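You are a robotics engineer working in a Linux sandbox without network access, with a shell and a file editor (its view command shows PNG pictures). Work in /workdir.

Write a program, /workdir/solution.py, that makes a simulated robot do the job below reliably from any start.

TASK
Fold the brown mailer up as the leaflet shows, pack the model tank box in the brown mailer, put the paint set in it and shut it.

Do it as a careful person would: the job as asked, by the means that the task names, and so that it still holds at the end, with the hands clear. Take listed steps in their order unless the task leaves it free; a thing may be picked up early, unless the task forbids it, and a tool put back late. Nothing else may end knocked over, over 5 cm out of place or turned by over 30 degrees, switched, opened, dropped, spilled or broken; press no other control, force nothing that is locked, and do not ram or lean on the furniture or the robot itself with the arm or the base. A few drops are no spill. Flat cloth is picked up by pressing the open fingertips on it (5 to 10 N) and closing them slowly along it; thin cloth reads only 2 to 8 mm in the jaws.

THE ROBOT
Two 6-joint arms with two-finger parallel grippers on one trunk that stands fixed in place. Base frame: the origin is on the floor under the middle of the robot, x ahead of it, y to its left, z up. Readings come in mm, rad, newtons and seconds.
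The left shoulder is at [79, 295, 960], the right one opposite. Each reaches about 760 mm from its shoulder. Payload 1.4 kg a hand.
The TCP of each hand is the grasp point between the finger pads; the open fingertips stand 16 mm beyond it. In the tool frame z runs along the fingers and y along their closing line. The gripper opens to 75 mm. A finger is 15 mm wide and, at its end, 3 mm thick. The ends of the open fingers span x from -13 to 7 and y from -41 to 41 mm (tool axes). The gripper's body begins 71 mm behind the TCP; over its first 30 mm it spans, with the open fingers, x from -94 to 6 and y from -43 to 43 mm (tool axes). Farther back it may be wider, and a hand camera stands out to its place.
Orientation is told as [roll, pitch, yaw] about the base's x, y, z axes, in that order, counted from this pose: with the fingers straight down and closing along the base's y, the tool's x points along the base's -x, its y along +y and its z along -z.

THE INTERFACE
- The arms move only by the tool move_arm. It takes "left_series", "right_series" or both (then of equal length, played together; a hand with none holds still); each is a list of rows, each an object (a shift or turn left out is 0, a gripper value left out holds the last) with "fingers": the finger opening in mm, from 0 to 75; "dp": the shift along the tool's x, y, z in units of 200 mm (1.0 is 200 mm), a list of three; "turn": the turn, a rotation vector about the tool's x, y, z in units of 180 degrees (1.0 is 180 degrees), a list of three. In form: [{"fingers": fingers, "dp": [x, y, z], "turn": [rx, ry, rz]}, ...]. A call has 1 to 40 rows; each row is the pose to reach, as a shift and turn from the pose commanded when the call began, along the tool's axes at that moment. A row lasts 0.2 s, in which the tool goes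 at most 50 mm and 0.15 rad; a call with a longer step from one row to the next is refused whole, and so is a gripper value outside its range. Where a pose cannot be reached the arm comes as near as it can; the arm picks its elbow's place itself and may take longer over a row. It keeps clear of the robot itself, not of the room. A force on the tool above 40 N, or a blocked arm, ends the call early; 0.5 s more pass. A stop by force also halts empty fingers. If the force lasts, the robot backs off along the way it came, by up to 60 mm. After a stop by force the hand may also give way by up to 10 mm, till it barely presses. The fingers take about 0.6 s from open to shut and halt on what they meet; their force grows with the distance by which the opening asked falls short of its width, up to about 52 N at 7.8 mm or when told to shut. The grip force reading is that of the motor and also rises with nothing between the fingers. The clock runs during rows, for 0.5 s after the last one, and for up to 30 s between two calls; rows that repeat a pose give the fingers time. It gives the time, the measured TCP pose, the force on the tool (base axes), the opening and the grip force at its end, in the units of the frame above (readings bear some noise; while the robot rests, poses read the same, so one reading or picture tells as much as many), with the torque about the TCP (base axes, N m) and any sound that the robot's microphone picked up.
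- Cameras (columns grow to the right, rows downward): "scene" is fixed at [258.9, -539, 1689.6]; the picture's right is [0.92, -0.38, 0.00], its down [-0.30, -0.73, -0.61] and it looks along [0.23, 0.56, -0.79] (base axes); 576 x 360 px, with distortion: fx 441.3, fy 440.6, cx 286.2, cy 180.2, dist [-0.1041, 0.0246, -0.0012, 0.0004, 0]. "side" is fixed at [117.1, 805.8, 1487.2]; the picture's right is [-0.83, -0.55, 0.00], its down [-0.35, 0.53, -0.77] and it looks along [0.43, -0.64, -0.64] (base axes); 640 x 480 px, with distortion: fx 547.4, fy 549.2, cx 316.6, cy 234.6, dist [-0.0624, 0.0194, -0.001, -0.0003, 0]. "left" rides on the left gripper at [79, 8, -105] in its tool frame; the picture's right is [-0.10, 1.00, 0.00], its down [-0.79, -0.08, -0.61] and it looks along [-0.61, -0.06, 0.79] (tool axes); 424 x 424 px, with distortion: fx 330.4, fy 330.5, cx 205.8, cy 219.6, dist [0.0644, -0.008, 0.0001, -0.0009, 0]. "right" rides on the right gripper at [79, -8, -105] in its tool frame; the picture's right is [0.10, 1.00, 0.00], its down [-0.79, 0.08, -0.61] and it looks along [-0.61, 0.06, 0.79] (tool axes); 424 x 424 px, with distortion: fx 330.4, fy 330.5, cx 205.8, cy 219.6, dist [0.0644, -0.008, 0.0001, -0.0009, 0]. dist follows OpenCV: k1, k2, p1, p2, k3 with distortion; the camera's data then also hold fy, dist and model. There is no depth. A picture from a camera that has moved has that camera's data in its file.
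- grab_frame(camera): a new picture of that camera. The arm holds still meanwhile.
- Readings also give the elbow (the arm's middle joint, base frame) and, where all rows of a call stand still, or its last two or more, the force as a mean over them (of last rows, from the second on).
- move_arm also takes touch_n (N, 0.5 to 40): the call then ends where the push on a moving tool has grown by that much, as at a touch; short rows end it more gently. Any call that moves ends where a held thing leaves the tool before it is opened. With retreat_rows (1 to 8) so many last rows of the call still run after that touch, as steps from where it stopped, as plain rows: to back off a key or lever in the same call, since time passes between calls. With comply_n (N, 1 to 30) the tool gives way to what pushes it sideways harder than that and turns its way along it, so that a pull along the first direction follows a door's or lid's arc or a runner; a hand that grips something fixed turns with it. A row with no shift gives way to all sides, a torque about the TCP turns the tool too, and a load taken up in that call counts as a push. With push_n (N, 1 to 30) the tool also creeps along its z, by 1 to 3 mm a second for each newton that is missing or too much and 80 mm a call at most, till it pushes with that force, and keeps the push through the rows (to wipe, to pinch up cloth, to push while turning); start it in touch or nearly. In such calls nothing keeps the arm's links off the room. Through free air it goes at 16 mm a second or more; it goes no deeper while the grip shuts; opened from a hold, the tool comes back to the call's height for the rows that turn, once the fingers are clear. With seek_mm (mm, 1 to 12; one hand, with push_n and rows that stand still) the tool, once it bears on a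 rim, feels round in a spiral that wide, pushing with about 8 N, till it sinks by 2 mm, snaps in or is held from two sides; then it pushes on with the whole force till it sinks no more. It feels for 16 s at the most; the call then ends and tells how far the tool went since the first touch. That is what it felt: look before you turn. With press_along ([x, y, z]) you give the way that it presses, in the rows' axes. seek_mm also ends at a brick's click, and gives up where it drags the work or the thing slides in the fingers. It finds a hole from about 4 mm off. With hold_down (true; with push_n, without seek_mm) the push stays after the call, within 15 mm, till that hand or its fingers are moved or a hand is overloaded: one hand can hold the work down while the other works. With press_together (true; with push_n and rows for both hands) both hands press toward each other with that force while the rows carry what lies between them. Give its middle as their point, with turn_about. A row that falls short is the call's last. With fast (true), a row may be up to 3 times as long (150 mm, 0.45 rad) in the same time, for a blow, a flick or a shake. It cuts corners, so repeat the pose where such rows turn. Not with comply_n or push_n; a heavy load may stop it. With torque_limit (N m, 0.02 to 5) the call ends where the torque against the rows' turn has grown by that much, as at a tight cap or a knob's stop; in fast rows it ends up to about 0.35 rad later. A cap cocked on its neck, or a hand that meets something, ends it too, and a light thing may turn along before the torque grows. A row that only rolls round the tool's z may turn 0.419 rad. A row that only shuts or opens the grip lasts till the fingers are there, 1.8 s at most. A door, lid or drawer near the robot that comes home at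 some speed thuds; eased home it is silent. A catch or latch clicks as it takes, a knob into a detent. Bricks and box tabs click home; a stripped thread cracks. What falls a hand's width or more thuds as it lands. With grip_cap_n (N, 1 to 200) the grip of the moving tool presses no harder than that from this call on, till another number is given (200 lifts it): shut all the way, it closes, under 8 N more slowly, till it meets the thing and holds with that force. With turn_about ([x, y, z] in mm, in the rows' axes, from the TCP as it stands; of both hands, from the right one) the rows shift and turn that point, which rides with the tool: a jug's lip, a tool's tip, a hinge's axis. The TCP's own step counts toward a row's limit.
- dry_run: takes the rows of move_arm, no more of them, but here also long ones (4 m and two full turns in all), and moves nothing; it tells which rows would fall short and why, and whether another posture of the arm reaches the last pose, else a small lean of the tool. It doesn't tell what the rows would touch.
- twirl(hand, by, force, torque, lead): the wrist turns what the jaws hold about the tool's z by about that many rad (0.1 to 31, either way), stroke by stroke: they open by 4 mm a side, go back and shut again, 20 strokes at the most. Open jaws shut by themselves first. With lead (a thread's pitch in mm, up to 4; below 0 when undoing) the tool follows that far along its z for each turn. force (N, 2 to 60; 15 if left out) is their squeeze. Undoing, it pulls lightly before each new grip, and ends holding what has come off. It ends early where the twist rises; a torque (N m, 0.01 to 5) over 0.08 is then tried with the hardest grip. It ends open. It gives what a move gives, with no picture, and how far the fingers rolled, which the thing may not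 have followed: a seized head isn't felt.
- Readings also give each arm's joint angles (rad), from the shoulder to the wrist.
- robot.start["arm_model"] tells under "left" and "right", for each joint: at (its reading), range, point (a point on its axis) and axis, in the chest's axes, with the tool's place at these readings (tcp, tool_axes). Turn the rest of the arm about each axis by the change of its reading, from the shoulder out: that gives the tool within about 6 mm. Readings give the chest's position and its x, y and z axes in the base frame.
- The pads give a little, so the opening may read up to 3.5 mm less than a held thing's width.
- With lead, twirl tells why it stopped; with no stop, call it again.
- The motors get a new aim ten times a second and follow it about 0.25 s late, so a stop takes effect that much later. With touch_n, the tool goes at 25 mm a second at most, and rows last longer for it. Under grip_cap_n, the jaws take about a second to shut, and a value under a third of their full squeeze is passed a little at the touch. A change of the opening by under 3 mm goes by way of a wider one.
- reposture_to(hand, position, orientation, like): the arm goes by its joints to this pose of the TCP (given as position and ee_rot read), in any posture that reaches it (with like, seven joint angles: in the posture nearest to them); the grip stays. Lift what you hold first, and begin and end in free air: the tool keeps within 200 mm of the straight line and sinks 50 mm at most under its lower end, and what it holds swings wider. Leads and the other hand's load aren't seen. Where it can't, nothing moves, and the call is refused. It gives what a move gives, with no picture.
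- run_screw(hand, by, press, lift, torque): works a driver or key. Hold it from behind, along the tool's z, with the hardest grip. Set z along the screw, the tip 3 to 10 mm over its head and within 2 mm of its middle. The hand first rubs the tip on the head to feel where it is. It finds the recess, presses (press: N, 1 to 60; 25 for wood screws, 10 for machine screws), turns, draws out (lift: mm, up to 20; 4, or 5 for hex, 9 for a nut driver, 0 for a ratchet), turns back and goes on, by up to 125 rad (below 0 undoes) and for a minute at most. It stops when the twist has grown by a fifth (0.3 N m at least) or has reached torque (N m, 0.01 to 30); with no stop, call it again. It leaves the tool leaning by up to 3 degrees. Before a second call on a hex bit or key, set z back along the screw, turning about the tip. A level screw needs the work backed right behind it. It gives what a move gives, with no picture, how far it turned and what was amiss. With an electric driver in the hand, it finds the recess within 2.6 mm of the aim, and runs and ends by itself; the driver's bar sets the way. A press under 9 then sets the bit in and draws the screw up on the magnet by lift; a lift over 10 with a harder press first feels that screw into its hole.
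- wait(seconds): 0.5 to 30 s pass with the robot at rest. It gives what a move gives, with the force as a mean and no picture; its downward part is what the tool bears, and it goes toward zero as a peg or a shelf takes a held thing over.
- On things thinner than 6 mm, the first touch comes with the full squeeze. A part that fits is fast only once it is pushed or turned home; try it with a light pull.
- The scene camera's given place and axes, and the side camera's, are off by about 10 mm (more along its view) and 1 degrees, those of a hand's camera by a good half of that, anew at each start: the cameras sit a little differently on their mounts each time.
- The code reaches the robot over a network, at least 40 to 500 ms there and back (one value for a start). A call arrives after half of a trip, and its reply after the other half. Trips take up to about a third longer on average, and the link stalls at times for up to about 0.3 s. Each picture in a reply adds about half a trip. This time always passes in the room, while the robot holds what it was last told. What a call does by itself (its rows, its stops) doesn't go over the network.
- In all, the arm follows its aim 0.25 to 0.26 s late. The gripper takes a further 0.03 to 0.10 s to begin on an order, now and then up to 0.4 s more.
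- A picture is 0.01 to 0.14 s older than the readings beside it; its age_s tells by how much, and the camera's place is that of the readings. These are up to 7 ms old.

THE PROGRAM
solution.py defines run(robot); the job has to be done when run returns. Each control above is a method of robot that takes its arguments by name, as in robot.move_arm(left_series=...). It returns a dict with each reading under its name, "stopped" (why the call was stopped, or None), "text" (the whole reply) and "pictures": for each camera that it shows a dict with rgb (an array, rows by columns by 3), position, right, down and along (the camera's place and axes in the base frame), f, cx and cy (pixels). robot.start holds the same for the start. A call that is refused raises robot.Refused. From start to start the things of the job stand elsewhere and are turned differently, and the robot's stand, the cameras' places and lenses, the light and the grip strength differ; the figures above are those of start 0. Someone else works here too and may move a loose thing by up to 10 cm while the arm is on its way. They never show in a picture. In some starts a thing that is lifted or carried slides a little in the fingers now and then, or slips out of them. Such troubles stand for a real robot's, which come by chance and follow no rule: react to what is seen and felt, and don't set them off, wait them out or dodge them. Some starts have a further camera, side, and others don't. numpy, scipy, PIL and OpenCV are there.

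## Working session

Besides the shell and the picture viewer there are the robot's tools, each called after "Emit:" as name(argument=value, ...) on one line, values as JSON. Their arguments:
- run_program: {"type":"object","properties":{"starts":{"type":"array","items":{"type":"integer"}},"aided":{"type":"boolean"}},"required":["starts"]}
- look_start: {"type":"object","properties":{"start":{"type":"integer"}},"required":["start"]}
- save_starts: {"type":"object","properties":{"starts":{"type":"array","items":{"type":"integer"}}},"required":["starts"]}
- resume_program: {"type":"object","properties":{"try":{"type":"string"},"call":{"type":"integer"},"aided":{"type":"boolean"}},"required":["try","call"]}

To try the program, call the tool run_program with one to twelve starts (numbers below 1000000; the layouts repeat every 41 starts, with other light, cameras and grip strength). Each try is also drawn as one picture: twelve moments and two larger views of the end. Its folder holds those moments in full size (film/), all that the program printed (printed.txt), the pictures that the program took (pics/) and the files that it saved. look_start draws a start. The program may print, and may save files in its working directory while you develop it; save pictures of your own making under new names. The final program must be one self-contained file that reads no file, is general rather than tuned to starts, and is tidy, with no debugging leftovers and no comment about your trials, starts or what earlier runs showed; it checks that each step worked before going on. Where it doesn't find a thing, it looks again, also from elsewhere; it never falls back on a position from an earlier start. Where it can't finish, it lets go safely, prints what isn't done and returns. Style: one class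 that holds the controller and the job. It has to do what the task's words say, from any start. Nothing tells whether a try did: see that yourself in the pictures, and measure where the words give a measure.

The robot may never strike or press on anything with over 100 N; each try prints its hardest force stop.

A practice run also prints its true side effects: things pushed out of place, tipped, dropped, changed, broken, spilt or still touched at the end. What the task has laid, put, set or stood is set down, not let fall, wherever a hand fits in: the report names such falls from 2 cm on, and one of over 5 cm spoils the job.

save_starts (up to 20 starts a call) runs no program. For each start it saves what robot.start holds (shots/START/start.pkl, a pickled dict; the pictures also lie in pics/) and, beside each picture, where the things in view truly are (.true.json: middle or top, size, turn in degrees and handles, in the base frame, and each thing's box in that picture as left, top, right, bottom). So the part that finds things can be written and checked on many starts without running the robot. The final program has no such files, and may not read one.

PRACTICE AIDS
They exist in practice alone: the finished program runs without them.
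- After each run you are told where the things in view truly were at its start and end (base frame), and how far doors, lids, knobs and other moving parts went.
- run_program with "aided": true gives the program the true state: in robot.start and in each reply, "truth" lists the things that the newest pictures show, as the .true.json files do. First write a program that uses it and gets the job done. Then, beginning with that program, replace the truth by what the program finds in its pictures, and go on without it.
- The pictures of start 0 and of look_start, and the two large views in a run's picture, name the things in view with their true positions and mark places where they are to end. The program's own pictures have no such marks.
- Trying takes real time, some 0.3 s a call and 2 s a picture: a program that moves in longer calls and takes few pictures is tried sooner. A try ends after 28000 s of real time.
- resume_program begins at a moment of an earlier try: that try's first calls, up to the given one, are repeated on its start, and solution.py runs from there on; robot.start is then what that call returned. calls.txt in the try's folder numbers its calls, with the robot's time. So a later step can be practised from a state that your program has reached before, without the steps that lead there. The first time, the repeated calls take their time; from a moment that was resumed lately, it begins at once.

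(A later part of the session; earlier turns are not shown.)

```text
truly, parts that move: brown mailer tuck flap turns from 90 (shut) to 0 (open) degrees: -0 at the start, -0.6 to 139 on the way, 90.9 at the end; brown mailer left lid wing turns from 90 (shut) to 0 (open) degrees: 0 at the start, 0 to 172 on the way, 91.5 at the end; brown mailer lid turns from 90 (shut) to 0 (open) degrees: -0 at the start, -20.4 to 91.5 on the way, 88.7 at the end; brown mailer left front ear turns from 90 (shut) to 0 (open) degrees: -0 at the start, -1.2 to 166.9 on the way, 89.4 at the end; brown mailer right lid wing turns from 90 (shut) to 0 (open) degrees: 0 at the start, 0 to 172 on the way, 92.2 at the end; brown mailer left back ear turns from 90 (shut) to 0 (open) degrees: 0 at the start, -36.1 to 172 on the way, 89.5 at the end; brown mailer back wall turns from 90 (shut) to 0 (open) degrees: -0 at the start, -0.2 to 151.9 on the way, 91.3 at the end; brown mailer left inner wall turns from 90 (shut) to 0 (open) degrees: -0 at the start, -0 to 112.2 on the way, 91.9 at the end
The mailer is folded, packed and shut. troubles 0

start 187: the program ran to its end; ended at 889 s after 482 calls; force stops 0; side effects: none; picture: runs/078_start187/film.png
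truly, at the start (base frame, mm): brown mailer middle [367.0, -165.0, 751.0], turned -83.0 degrees; model tank box middle [512.0, 138.0, 760.0], turned 85.0 degrees; brown mailer inside top [371.0, -164.0, 753.0], turned -83.0 degrees; paint set middle [607.0, -278.0, 758.0], turned 28.0 degrees; brown mailer right inner wall middle [391.0, -349.0, 751.0], turned to -0.0 degrees (shut 90.0, open 0.0); brown mailer right wall top middle [387.0, -316.0, 751.0], turned to -0.0 degrees (shut 90.0, open 0.0); brown mailer right outer wall middle [383.0, -283.0, 751.0], turned to -0.0 degrees (shut 90.0, open 0.0); brown mailer right front ear middle [301.0, -282.0, 751.0], turned to -0.0 degrees (shut 90.0, open 0.0); brown mailer right back ear middle [461.0, -261.0, 751.0], turned to 0.0 degrees (shut 90.0, open 0.0); brown mailer front wall middle [286.0, -175.0, 751.0], turned to 0.0 degrees (shut 90.0, open 0.0); brown mailer back wall middle [449.0, -154.0, 751.0], turned to -0.0 degrees (shut 90.0, open 0.0); brown mailer right lid wing middle [541.0, -242.0, 751.0], turned to 0.0 degrees (shut 90.0, open 0.0); brown mailer lid middle [529.0, -144.0, 751.0], turned to -0.0 degrees (shut 90.0, open 0.0); brown mailer left front ear middle [274.0, -68.0, 751.0], turned to -0.0 degrees (shut 90.0, open 0.0); brown mailer left outer wall middle [352.0, -47.0, 751.0], turned to -0.0 degrees (shut 90.0, open 0.0); brown mailer left back ear middle [434.0, -48.0, 751.0], turned to 0.0 degrees (shut 90.0, open 0.0)
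truly, at the end (base frame, mm): brown mailer middle [375.0, -109.0, 751.0], turned -101.0 degrees; model tank box middle [378.0, -108.0, 763.0], turned 78.0 degrees; brown mailer inside top [379.0, -110.0, 753.0], turned -101.0 degrees; paint set middle [377.0, -115.0, 782.0], turned 79.0 degrees; brown mailer right wall top middle [359.0, -193.0, 813.0], turned to 85.6 degrees (shut 90.0, open 0.0); brown mailer right front ear middle [330.0, -187.0, 781.0], turned to 89.4 degrees (shut 90.0, open 0.0); brown mailer right outer wall middle [359.0, -196.0, 782.0], turned to 89.6 degrees (shut 90.0, open 0.0); brown mailer right lid wing middle [361.0, -184.0, 790.0], turned to 92.4 degrees (shut 90.0, open 0.0); brown mailer right inner wall middle [360.0, -189.0, 783.0], turned to 93.7 degrees (shut 90.0, open 0.0); brown mailer right back ear middle [387.0, -198.0, 780.0], turned to 89.5 degrees (shut 90.0, open 0.0); brown mailer lid middle [375.0, -109.0, 812.0], turned to 89.3 degrees (shut 90.0, open 0.0); brown mailer tuck flap middle [327.0, -100.0, 785.0], turned to 90.4 degrees (shut 90.0, open 0.0); brown mailer front wall middle [324.0, -99.0, 782.0], turned to 89.0 degrees (shut 90.0, open 0.0); brown mailer back wall middle [425.0, -118.0, 782.0], turned to 91.2 degrees (shut 90.0, open 0.0); brown mailer left wall top middle [391.0, -25.0, 813.0], turned to 89.6 degrees (shut 90.0, open 0.0); brown mailer left lid wing middle [390.0, -34.0, 790.0], turned to 91.2 degrees (shut 90.0, open 0.0)
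truly, parts that move: brown mailer right inner wall turns from 90 (shut) to 0 (open) degrees: -0 at the start, -0 to 111.8 on the way, 93.7 at the end; brown mailer right wall top turns from 90 (shut) to 0 (open) degrees: -0 at the start, -0 to 95.9 on the way, 85.6 at the end; brown mailer right outer wall turns from 90 (shut) to 0 (open) degrees: -0 at the start, -0 to 90.4 on the way, 89.6 at the end; brown mailer right front ear turns from 90 (shut) to 0 (open) degrees: -0 at the start, -0 to 166 on the way, 89.4 at the end; brown mailer right back ear turns from 90 (shut) to 0 (open) degrees: 0 at the start, -35 to 170 on the way, 89.5 at the end; brown mailer front wall turns from 90 (shut) to 0 (open) degrees: 0 at the start, 0 to 131 on the way, 89 at the end; brown mailer back wall turns from 90 (shut) to 0 (open) degrees: -0 at the start, -0 to 151.6 on the way, 91.2 at the end; brown mailer right lid wing turns from 90 (shut) to 0 (open) degrees: 0 at the start, 0 to 172 on the way, 92.4 at the end
The mailer is folded, packed and shut. troubles 0

start 190: the program ran to its end; ended at 859 s after 489 calls; force stops 1, the hardest at 40 N; side effects: none; picture: runs/078_start190/film.png
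truly, at the start (base frame, mm): brown mailer middle [336.0, 17.0, 751.0], turned -71.0 degrees; model tank box middle [270.0, 345.0, 760.0], turned -109.0 degrees; brown mailer inside top [340.0, 18.0, 753.0], turned -71.0 degrees; paint set middle [478.0, -173.0, 758.0], turned -99.0 degrees; brown mailer front wall middle [259.0, -10.0, 751.0], turned to 0.0 degrees (shut 90.0, open 0.0); brown mailer right front ear middle [295.0, -111.0, 751.0], turned to -0.0 degrees (shut 90.0, open 0.0); brown mailer left back ear middle [377.0, 145.0, 751.0], turned to 0.0 degrees (shut 90.0, open 0.0); brown mailer left wall top middle [286.0, 162.0, 751.0], turned to -0.0 degrees (shut 90.0, open 0.0); brown mailer left inner wall middle [275.0, 193.0, 751.0], turned to -0.0 degrees (shut 90.0, open 0.0); brown mailer left outer wall middle [297.0, 130.0, 751.0], turned to -0.0 degrees (shut 90.0, open 0.0); brown mailer right outer wall middle [375.0, -95.0, 751.0], turned to -0.0 degrees (shut 90.0, open 0.0); brown mailer left lid wing middle [457.0, 164.0, 751.0], turned to 0.0 degrees (shut 90.0, open 0.0); brown mailer right wall top middle [386.0, -127.0, 751.0], turned to -0.0 degrees (shut 90.0, open 0.0); brown mailer left front ear middle [225.0, 92.0, 751.0], turned to -0.0 degrees (shut 90.0, open 0.0); brown mailer right inner wall middle [397.0, -158.0, 751.0], turned to -0.0 degrees (shut 90.0, open 0.0); brown mailer back wall middle [414.0, 44.0, 751.0], turned to -0.0 degrees (shut 90.0, open 0.0)
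truly, at the end (base frame, mm): brown mailer middle [371.0, -20.0, 751.0], turned -99.0 degrees; model tank box middle [378.0, -17.0, 763.0], turned 81.0 degrees; brown mailer inside top [375.0, -20.0, 753.0], turned -99.0 degrees; paint set middle [375.0, -20.0, 782.0], turned -100.0 degrees; brown mailer right wall top middle [358.0, -104.0, 813.0], turned to 83.4 degrees (shut 90.0, open 0.0); brown mailer right outer wall middle [358.0, -107.0, 782.0], turned to 89.6 degrees (shut 90.0, open 0.0); brown mailer right front ear middle [329.0, -99.0, 781.0], turned to 89.4 degrees (shut 90.0, open 0.0); brown mailer right inner wall middle [359.0, -100.0, 784.0], turned to 95.8 degrees (shut 90.0, open 0.0); brown mailer right lid wing middle [359.0, -95.0, 790.0], turned to 91.9 degrees (shut 90.0, open 0.0); brown mailer right back ear middle [386.0, -108.0, 780.0], turned to 89.5 degrees (shut 90.0, open 0.0); brown mailer left wall top middle [385.0, 65.0, 813.0], turned to 87.4 degrees (shut 90.0, open 0.0); brown mailer left outer wall middle [385.0, 68.0, 782.0], turned to 89.5 degrees (shut 90.0, open 0.0); brown mailer left lid wing middle [384.0, 56.0, 791.0], turned to 91.5 degrees (shut 90.0, open 0.0); brown mailer left inner wall middle [384.0, 61.0, 783.0], turned to 91.9 degrees (shut 90.0, open 0.0); brown mailer left back ear middle [413.0, 60.0, 780.0], turned to 89.5 degrees (shut 90.0, open 0.0); brown mailer lid middle [372.0, -20.0, 813.0], turned to 88.4 degrees (shut 90.0, open 0.0)
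truly, parts that move: brown mailer front wall turns from 90 (shut) to 0 (open) degrees: 0 at the start, 0 to 130 on the way, 89 at the end; brown mailer right front ear turns from 90 (shut) to 0 (open) degrees: -0 at the start, -0 to 164 on the way, 89.4 at the end; brown mailer left back ear turns from 90 (shut) to 0 (open) degrees: 0 at the start, -31.3 to 172 on the way, 89.5 at the end; brown mailer left wall top turns from 90 (shut) to 0 (open) degrees: -0 at the start, -0.3 to 91 on the way, 87.4 at the end; brown mailer left inner wall turns from 90 (shut) to 0 (open) degrees: -0 at the start, -0 to 111.8 on the way, 91.9 at the end; brown mailer left outer wall turns from 90 (shut) to 0 (open) degrees: -0 at the start, -0.1 to 90.4 on the way, 89.5 at the end; brown mailer right outer wall turns from 90 (shut) to 0 (open) degrees: -0 at the start, -0 to 90.4 on the way, 89.6 at the end; brown mailer left lid wing turns from 90 (shut) to 0 (open) degrees: 0 at the start, 0 to 172 on the way, 91.5 at the end
The mailer is folded, packed and shut. troubles 0

start 193: the program ran to its end; ended at 189 s after 121 calls; force stops 0; side effects: none; picture: runs/078_start193/film.png
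truly, at the start (base frame, mm): brown mailer middle [502.0, 38.0, 751.0], turned 67.0 degrees; model tank box middle [522.0, 400.0, 760.0], turned 42.0 degrees; brown mailer inside top [499.0, 40.0, 753.0], turned 67.0 degrees; paint set middle [778.0, -221.0, 758.0], turned 106.0 degrees; brown mailer tuck flap middle [282.0, 130.0, 751.0], turned to -0.0 degrees (shut 90.0, open 0.0); brown mailer lid middle [352.0, 101.0, 751.0], turned to -0.0 degrees (shut 90.0, open 0.0); brown mailer right lid wing middle [391.0, 193.0, 751.0], turned to 0.0 degrees (shut 90.0, open 0.0); brown mailer left lid wing middle [314.0, 9.0, 751.0], turned to 0.0 degrees (shut 90.0, open 0.0); brown mailer back wall middle [427.0, 70.0, 751.0], turned to -0.0 degrees (shut 90.0, open 0.0); brown mailer right back ear middle [470.0, 168.0, 751.0], turned to 0.0 degrees (shut 90.0, open 0.0); brown mailer left back ear middle [387.0, -30.0, 751.0], turned to 0.0 degrees (shut 90.0, open 0.0); brown mailer right outer wall middle [548.0, 148.0, 751.0], turned to -0.0 degrees (shut 90.0, open 0.0); brown mailer right wall top middle [561.0, 179.0, 751.0], turned to -0.0 degrees (shut 90.0, open 0.0); brown mailer right inner wall middle [574.0, 210.0, 751.0], turned to -0.0 degrees (shut 90.0, open 0.0); brown mailer left outer wall middle [457.0, -72.0, 751.0], turned to -0.0 degrees (shut 90.0, open 0.0); brown mailer left wall top middle [444.0, -103.0, 751.0], turned to -0.0 degrees (shut 90.0, open 0.0)
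truly, at the end (base frame, mm): brown mailer middle [366.0, -23.0, 752.0], turned -23.0 degrees; model tank box middle [522.0, 400.0, 760.0], turned 42.0 degrees; brown mailer inside top [367.0, -19.0, 753.0], turned -23.0 degrees; paint set middle [778.0, -221.0, 758.0], turned 106.0 degrees; brown mailer left lid wing middle [337.0, 165.0, 752.0], turned to 0.1 degrees (shut 90.0, open 0.0); brown mailer tuck flap middle [458.0, 198.0, 752.0], turned to 0.0 degrees (shut 90.0, open 0.0); brown mailer front wall middle [334.0, -98.0, 752.0], turned to 0.0 degrees (shut 90.0, open 0.0); brown mailer right front ear middle [434.0, -139.0, 752.0], turned to 0.0 degrees (shut 90.0, open 0.0); brown mailer lid middle [428.0, 127.0, 752.0], turned to -0.0 degrees (shut 90.0, open 0.0); brown mailer left back ear middle [301.0, 91.0, 739.0], turned to -34.5 degrees (shut 90.0, open 0.0); brown mailer left front ear middle [236.0, -56.0, 752.0], turned to 0.2 degrees (shut 90.0, open 0.0); brown mailer back wall middle [397.0, 53.0, 752.0], turned to -0.0 degrees (shut 90.0, open 0.0); brown mailer left inner wall middle [194.0, 49.0, 751.0], turned to 0.0 degrees (shut 90.0, open 0.0); brown mailer left wall top middle [225.0, 36.0, 751.0], turned to 0.0 degrees (shut 90.0, open 0.0); brown mailer right outer wall middle [476.0, -69.0, 752.0], turned to 0.0 degrees (shut 90.0, open 0.0); brown mailer left outer wall middle [256.0, 23.0, 751.0], turned to -0.5 degrees (shut 90.0, open 0.0)
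truly, parts that move: brown mailer tuck flap turns from 90 (shut) to 0 (open) degrees: -0 at the start, -0 to -0 on the way, 0 at the end; brown mailer lid turns from 90 (shut) to 0 (open) degrees: -0 at the start, -0.2 to 0.7 on the way, -0 at the end; brown mailer right lid wing turns from 90 (shut) to 0 (open) degrees: 0 at the start, 0 to 0.2 on the way, 0.2 at the end; brown mailer left lid wing turns from 90 (shut) to 0 (open) degrees: 0 at the start, -1.2 to 1.1 on the way, 0.1 at the end; brown mailer back wall turns from 90 (shut) to 0 (open) degrees: -0 at the start, -0 to 0.2 on the way, -0 at the end; brown mailer right back ear turns from 90 (shut) to 0 (open) degrees: 0 at the start, -0.1 to 0.4 on the way, 0.4 at the end; brown mailer left back ear turns from 90 (shut) to 0 (open) degrees: 0 at the start, -64.7 to 0 on the way, -34.5 at the end; brown mailer right outer wall turns from 90 (shut) to 0 (open) degrees: -0 at the start, -0 to 0.6 on the way, 0 at the end
Not done: lay the blank out; raise the front wall; raise the back wall; close the right side; close the left side; pack the model tank box; pack the p troubles 4

start 200: the program ran to its end; ended at 1054 s after 529 calls; force stops 1, the hardest at 40 N; side effects: none; picture: runs/078_start200/film.png
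truly, at the start (base frame, mm): brown mailer middle [421.0, -121.0, 751.0], turned -85.0 degrees; model tank box middle [446.0, 348.0, 760.0], turned 60.0 degrees; brown mailer inside top [425.0, -121.0, 753.0], turned -85.0 degrees; paint set middle [650.0, -277.0, 758.0], turned 6.0 degrees; brown mailer left inner wall middle [403.0, 64.0, 751.0], turned to -0.0 degrees (shut 90.0, open 0.0); brown mailer left wall top middle [407.0, 31.0, 751.0], turned to -0.0 degrees (shut 90.0, open 0.0); brown mailer left front ear middle [331.0, -22.0, 751.0], turned to -0.0 degrees (shut 90.0, open 0.0); brown mailer left outer wall middle [410.0, -3.0, 751.0], turned to -0.0 degrees (shut 90.0, open 0.0); brown mailer left back ear middle [491.0, -6.0, 751.0], turned to 0.0 degrees (shut 90.0, open 0.0); brown mailer front wall middle [340.0, -129.0, 751.0], turned to 0.0 degrees (shut 90.0, open 0.0); brown mailer left lid wing middle [573.0, -7.0, 751.0], turned to 0.0 degrees (shut 90.0, open 0.0); brown mailer right inner wall middle [439.0, -306.0, 751.0], turned to -0.0 degrees (shut 90.0, open 0.0); brown mailer back wall middle [503.0, -113.0, 751.0], turned to -0.0 degrees (shut 90.0, open 0.0); brown mailer right wall top middle [436.0, -273.0, 751.0], turned to -0.0 degrees (shut 90.0, open 0.0); brown mailer right front ear middle [351.0, -236.0, 751.0], turned to -0.0 degrees (shut 90.0, open 0.0); brown mailer right outer wall middle [432.0, -240.0, 751.0], turned to -0.0 degrees (shut 90.0, open 0.0)
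truly, at the end (base frame, mm): brown mailer middle [374.0, -87.0, 751.0], turned -99.0 degrees; model tank box middle [375.0, -91.0, 763.0], turned -100.0 degrees; brown mailer inside top [378.0, -87.0, 753.0], turned -99.0 degrees; paint set middle [386.0, -73.0, 782.0], turned 65.0 degrees; brown mailer right wall top middle [361.0, -171.0, 813.0], turned to 86.0 degrees (shut 90.0, open 0.0); brown mailer right front ear middle [330.0, -166.0, 783.0], turned to 89.4 degrees (shut 90.0, open 0.0); brown mailer right outer wall middle [360.0, -174.0, 782.0], turned to 89.6 degrees (shut 90.0, open 0.0); brown mailer right inner wall middle [361.0, -167.0, 783.0], turned to 93.3 degrees (shut 90.0, open 0.0); brown mailer right lid wing middle [364.0, -162.0, 788.0], turned to 93.0 degrees (shut 90.0, open 0.0); brown mailer lid middle [374.0, -87.0, 810.0], turned to 91.4 degrees (shut 90.0, open 0.0); brown mailer front wall middle [320.0, -78.0, 782.0], turned to 84.7 degrees (shut 90.0, open 0.0); brown mailer tuck flap middle [325.0, -79.0, 781.0], turned to 88.0 degrees (shut 90.0, open 0.0); brown mailer back wall middle [424.0, -94.0, 782.0], turned to 91.2 degrees (shut 90.0, open 0.0); brown mailer left wall top middle [386.0, -2.0, 812.0], turned to 94.3 degrees (shut 90.0, open 0.0); brown mailer left lid wing middle [386.0, -13.0, 788.0], turned to 95.0 degrees (shut 90.0, open 0.0); brown mailer left inner wall middle [386.0, -6.0, 782.0], turned to 85.0 degrees (shut 90.0, open 0.0)
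truly, parts that move: brown mailer left inner wall turns from 90 (shut) to 0 (open) degrees: -0 at the start, -0 to 111.1 on the way, 85 at the end; brown mailer left wall top turns from 90 (shut) to 0 (open) degrees: -0 at the start, -0.4 to 98.7 on the way, 94.3 at the end; brown mailer left front ear turns from 90 (shut) to 0 (open) degrees: -0 at the start, -1.3 to 165.9 on the way, 89.4 at the end; brown mailer left outer wall turns from 90 (shut) to 0 (open) degrees: -0 at the start, -0 to 90.4 on the way, 89.6 at the end; brown mailer left back ear turns from 90 (shut) to 0 (open) degrees: 0 at the start, -40.8 to 172 on the way, 89.5 at the end; brown mailer front wall turns from 90 (shut) to 0 (open) degrees: 0 at the start, 0 to 130.2 on the way, 84.7 at the end; brown mailer left lid wing turns from 90 (shut) to 0 (open) degrees: 0 at the start, 0 to 172 on the way, 95 at the end; brown mailer right inner wall turns from 90 (shut) to 0 (open) degrees: -0 at the start, -0.1 to 112.5 on the way, 93.3 at the end
The mailer is folded, packed and shut. troubles 0

start 202: the program ran to its end; ended at 1145 s after 676 calls; force stops 0; side effects: none; picture: runs/078_start202/film.png
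truly, at the start (base frame, mm): brown mailer middle [396.0, 11.0, 751.0], turned 150.0 degrees; model tank box middle [373.0, 271.0, 760.0], turned 12.0 degrees; brown mailer inside top [394.0, 8.0, 753.0], turned 150.0 degrees; paint set middle [514.0, -253.0, 758.0], turned -61.0 degrees; brown mailer right front ear middle [344.0, 135.0, 751.0], turned to -0.0 degrees (shut 90.0, open 0.0); brown mailer right wall top middle [264.0, 88.0, 751.0], turned to -0.0 degrees (shut 90.0, open 0.0); brown mailer right inner wall middle [236.0, 105.0, 751.0], turned to -0.0 degrees (shut 90.0, open 0.0); brown mailer right outer wall middle [293.0, 71.0, 751.0], turned to -0.0 degrees (shut 90.0, open 0.0); brown mailer right back ear middle [263.0, -4.0, 751.0], turned to 0.0 degrees (shut 90.0, open 0.0); brown mailer front wall middle [437.0, 82.0, 751.0], turned to 0.0 degrees (shut 90.0, open 0.0); brown mailer tuck flap middle [275.0, -195.0, 751.0], turned to -0.0 degrees (shut 90.0, open 0.0); brown mailer back wall middle [355.0, -60.0, 751.0], turned to -0.0 degrees (shut 90.0, open 0.0); brown mailer right lid wing middle [228.0, -79.0, 751.0], turned to 0.0 degrees (shut 90.0, open 0.0); brown mailer left lid wing middle [400.0, -179.0, 751.0], turned to 0.0 degrees (shut 90.0, open 0.0); brown mailer left front ear middle [529.0, 26.0, 751.0], turned to -0.0 degrees (shut 90.0, open 0.0); brown mailer lid middle [314.0, -129.0, 751.0], turned to -0.0 degrees (shut 90.0, open 0.0)
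truly, at the end (base frame, mm): brown mailer middle [415.0, 29.0, 751.0], turned -128.0 degrees; model tank box middle [415.0, 29.0, 763.0], turned -126.0 degrees; paint set middle [410.0, 26.0, 782.0], turned 54.0 degrees; brown mailer tuck flap middle [379.0, 57.0, 887.0], turned to 40.9 degrees (shut 90.0, open 0.0); brown mailer right lid wing middle [367.0, -31.0, 833.0], turned to 91.4 degrees (shut 90.0, open 0.0); brown mailer right wall top middle [362.0, -38.0, 813.0], turned to 81.8 degrees (shut 90.0, open 0.0); brown mailer right outer wall middle [360.0, -41.0, 782.0], turned to 89.6 degrees (shut 90.0, open 0.0); brown mailer right inner wall middle [364.0, -35.0, 784.0], turned to 97.4 degrees (shut 90.0, open 0.0); brown mailer left lid wing middle [461.0, 89.0, 833.0], turned to 91.3 degrees (shut 90.0, open 0.0); brown mailer left wall top middle [467.0, 96.0, 813.0], turned to 85.3 degrees (shut 90.0, open 0.0); brown mailer front wall middle [375.0, 60.0, 782.0], turned to 91.2 degrees (shut 90.0, open 0.0); brown mailer left outer wall middle [469.0, 98.0, 782.0], turned to 89.6 degrees (shut 90.0, open 0.0); brown mailer lid middle [427.0, 19.0, 849.0], turned to 42.6 degrees (shut 90.0, open 0.0); brown mailer back wall middle [454.0, -3.0, 782.0], turned to 91.2 degrees (shut 90.0, open 0.0); mailer leaflet middle [634.0, 337.0, 883.0], turned -90.0 degrees
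truly, parts that move: brown mailer right front ear turns from 90 (shut) to 0 (open) degrees: -0 at the start, -0.9 to 168 on the way, 89.5 at the end; brown mailer right wall top turns from 90 (shut) to 0 (open) degrees: -0 at the start, -0 to 84 on the way, 81.8 at the end; brown mailer right inner wall turns from 90 (shut) to 0 (open) degrees: -0 at the start, -0 to 112 on the way, 97.4 at the end; brown mailer right outer wall turns from 90 (shut) to 0 (open) degrees: -0 at the start, -0 to 90.3 on the way, 89.6 at the end; brown mailer right back ear turns from 90 (shut) to 0 (open) degrees: 0 at the start, -31.6 to 166 on the way, 89.5 at the end; brown mailer front wall turns from 90 (shut) to 0 (open) degrees: 0 at the start, -0.4 to 130.6 on the way, 91.2 at the end; brown mailer tuck flap turns from 90 (shut) to 0 (open) degrees: -0 at the start, -0.5 to 96.8 on the way, 40.9 at the end; brown mailer back wall turns from 90 (shut) to 0 (open) degrees: -0 at the start, -0.1 to 150.6 on the way, 91.2 at the end
solution.py:673: RuntimeWarning: divide by zero encountered in divide
  shot.update(red=red, card=card, tint=np.clip(share / level, 0, 1), dark=dark,
solution.py:673: RuntimeWarning: invalid value encountered in divide
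  shot.update(red=red, card=card, tint=np.clip(share / level, 0, 1), dark=dark,
Not done: shut the lid. troubles 5

start 203: the program ran to its end; ended at 1030 s after 515 calls; force stops 1, the hardest at 40 N; side effects: none; picture: runs/078_start203/film.png
truly, at the start (base frame, mm): brown mailer middle [486.0, 66.0, 751.0], turned -101.0 degrees; model tank box middle [392.0, 362.0, 760.0], turned 78.0 degrees; brown mailer inside top [490.0, 65.0, 753.0], turned -101.0 degrees; paint set middle [750.0, -150.0, 758.0], turned 178.0 degrees; brown mailer left front ear middle [427.0, 187.0, 751.0], turned to -0.0 degrees (shut 90.0, open 0.0); brown mailer front wall middle [406.0, 81.0, 751.0], turned to 0.0 degrees (shut 90.0, open 0.0); brown mailer left outer wall middle [508.0, 183.0, 751.0], turned to -0.0 degrees (shut 90.0, open 0.0); brown mailer left wall top middle [514.0, 216.0, 751.0], turned to -0.0 degrees (shut 90.0, open 0.0); brown mailer left inner wall middle [520.0, 249.0, 751.0], turned to -0.0 degrees (shut 90.0, open 0.0); brown mailer right front ear middle [387.0, -25.0, 751.0], turned to -0.0 degrees (shut 90.0, open 0.0); brown mailer left back ear middle [585.0, 157.0, 751.0], turned to 0.0 degrees (shut 90.0, open 0.0); brown mailer back wall middle [567.0, 51.0, 751.0], turned to -0.0 degrees (shut 90.0, open 0.0); brown mailer right outer wall middle [464.0, -51.0, 751.0], turned to -0.0 degrees (shut 90.0, open 0.0); brown mailer right wall top middle [458.0, -84.0, 751.0], turned to -0.0 degrees (shut 90.0, open 0.0); brown mailer right back ear middle [546.0, -54.0, 751.0], turned to 0.0 degrees (shut 90.0, open 0.0); brown mailer left lid wing middle [664.0, 134.0, 751.0], turned to 0.0 degrees (shut 90.0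, open 0.0)
truly, at the end (base frame, mm): brown mailer middle [376.0, -13.0, 751.0], turned -97.0 degrees; model tank box middle [381.0, -11.0, 763.0], turned -97.0 degrees; brown mailer inside top [380.0, -13.0, 753.0], turned -97.0 degrees; paint set middle [379.0, -13.0, 782.0], turned -97.0 degrees; brown mailer right wall top middle [365.0, -97.0, 813.0], turned to 84.2 degrees (shut 90.0, open 0.0); brown mailer right outer wall middle [365.0, -101.0, 782.0], turned to 89.6 degrees (shut 90.0, open 0.0); brown mailer right front ear middle [336.0, -94.0, 781.0], turned to 89.4 degrees (shut 90.0, open 0.0); brown mailer right inner wall middle [366.0, -94.0, 784.0], turned to 95.1 degrees (shut 90.0, open 0.0); brown mailer right lid wing middle [367.0, -88.0, 790.0], turned to 92.9 degrees (shut 90.0, open 0.0); brown mailer right back ear middle [393.0, -101.0, 780.0], turned to 89.5 degrees (shut 90.0, open 0.0); brown mailer left wall top middle [387.0, 72.0, 813.0], turned to 88.4 degrees (shut 90.0, open 0.0); brown mailer left front ear middle [358.0, 75.0, 781.0], turned to 89.4 degrees (shut 90.0, open 0.0); brown mailer left outer wall middle [388.0, 75.0, 782.0], turned to 89.5 degrees (shut 90.0, open 0.0); brown mailer left inner wall middle [387.0, 68.0, 783.0], turned to 90.9 degrees (shut 90.0, open 0.0); brown mailer left lid wing middle [386.0, 62.0, 790.0], turned to 92.5 degrees (shut 90.0, open 0.0); brown mailer left back ear middle [415.0, 68.0, 780.0], turned to 89.5 degrees (shut 90.0, open 0.0)
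truly, parts that move: brown mailer left front ear turns from 90 (shut) to 0 (open) degrees: -0 at the start, -1.5 to 166.5 on the way, 89.4 at the end; brown mailer front wall turns from 90 (shut) to 0 (open) degrees: 0 at the start, 0 to 130.8 on the way, 89 at the end; brown mailer left outer wall turns from 90 (shut) to 0 (open) degrees: -0 at the start, -0 to 90.4 on the way, 89.5 at the end; brown mailer left wall top turns from 90 (shut) to 0 (open) degrees: -0 at the start, -0.4 to 98.7 on the way, 88.4 at the end; brown mailer left inner wall turns from 90 (shut) to 0 (open) degrees: -0 at the start, -0 to 110.6 on the way, 90.9 at the end; brown mailer right front ear turns from 90 (shut) to 0 (open) degrees: -0 at the start, -1.1 to 167.6 on the way, 89.4 at the end; brown mailer left back ear turns from 90 (shut) to 0 (open) degrees: 0 at the start, -37.6 to 172 on the way, 89.5 at the end; brown mailer back wall turns from 90 (shut) to 0 (open) degrees: -0 at the start, -0.1 to 152.2 on the way, 91.3 at the end
The mailer is folded, packed and shut. troubles 1
```

```bash
cd /workdir; ls; ls runs | tail -20; wc -l src/*.py
```

```text
dev
pics
runs
shots
solution.py
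src
start0
072_start138
072_start139
072_start142
073_start124
074_start124
075_start124
076_start124
077_start138
078_start164
078_start169
078_start177
078_start178
078_start182
078_start185
078_start187
078_start190
078_start193
078_start200
078_start202
078_start203
   157 src/a_head.py
   317 src/b_arm.py
    84 src/c_model.py
    89 src/d_find.py
   221 src/d_see.py
   337 src/e_job.py
    98 src/e_look.py
   132 src/f_pack.py
   119 src/f_shut.py
   296 src/g_steps.py
     4 src/z_tail.py
  1854 total
```

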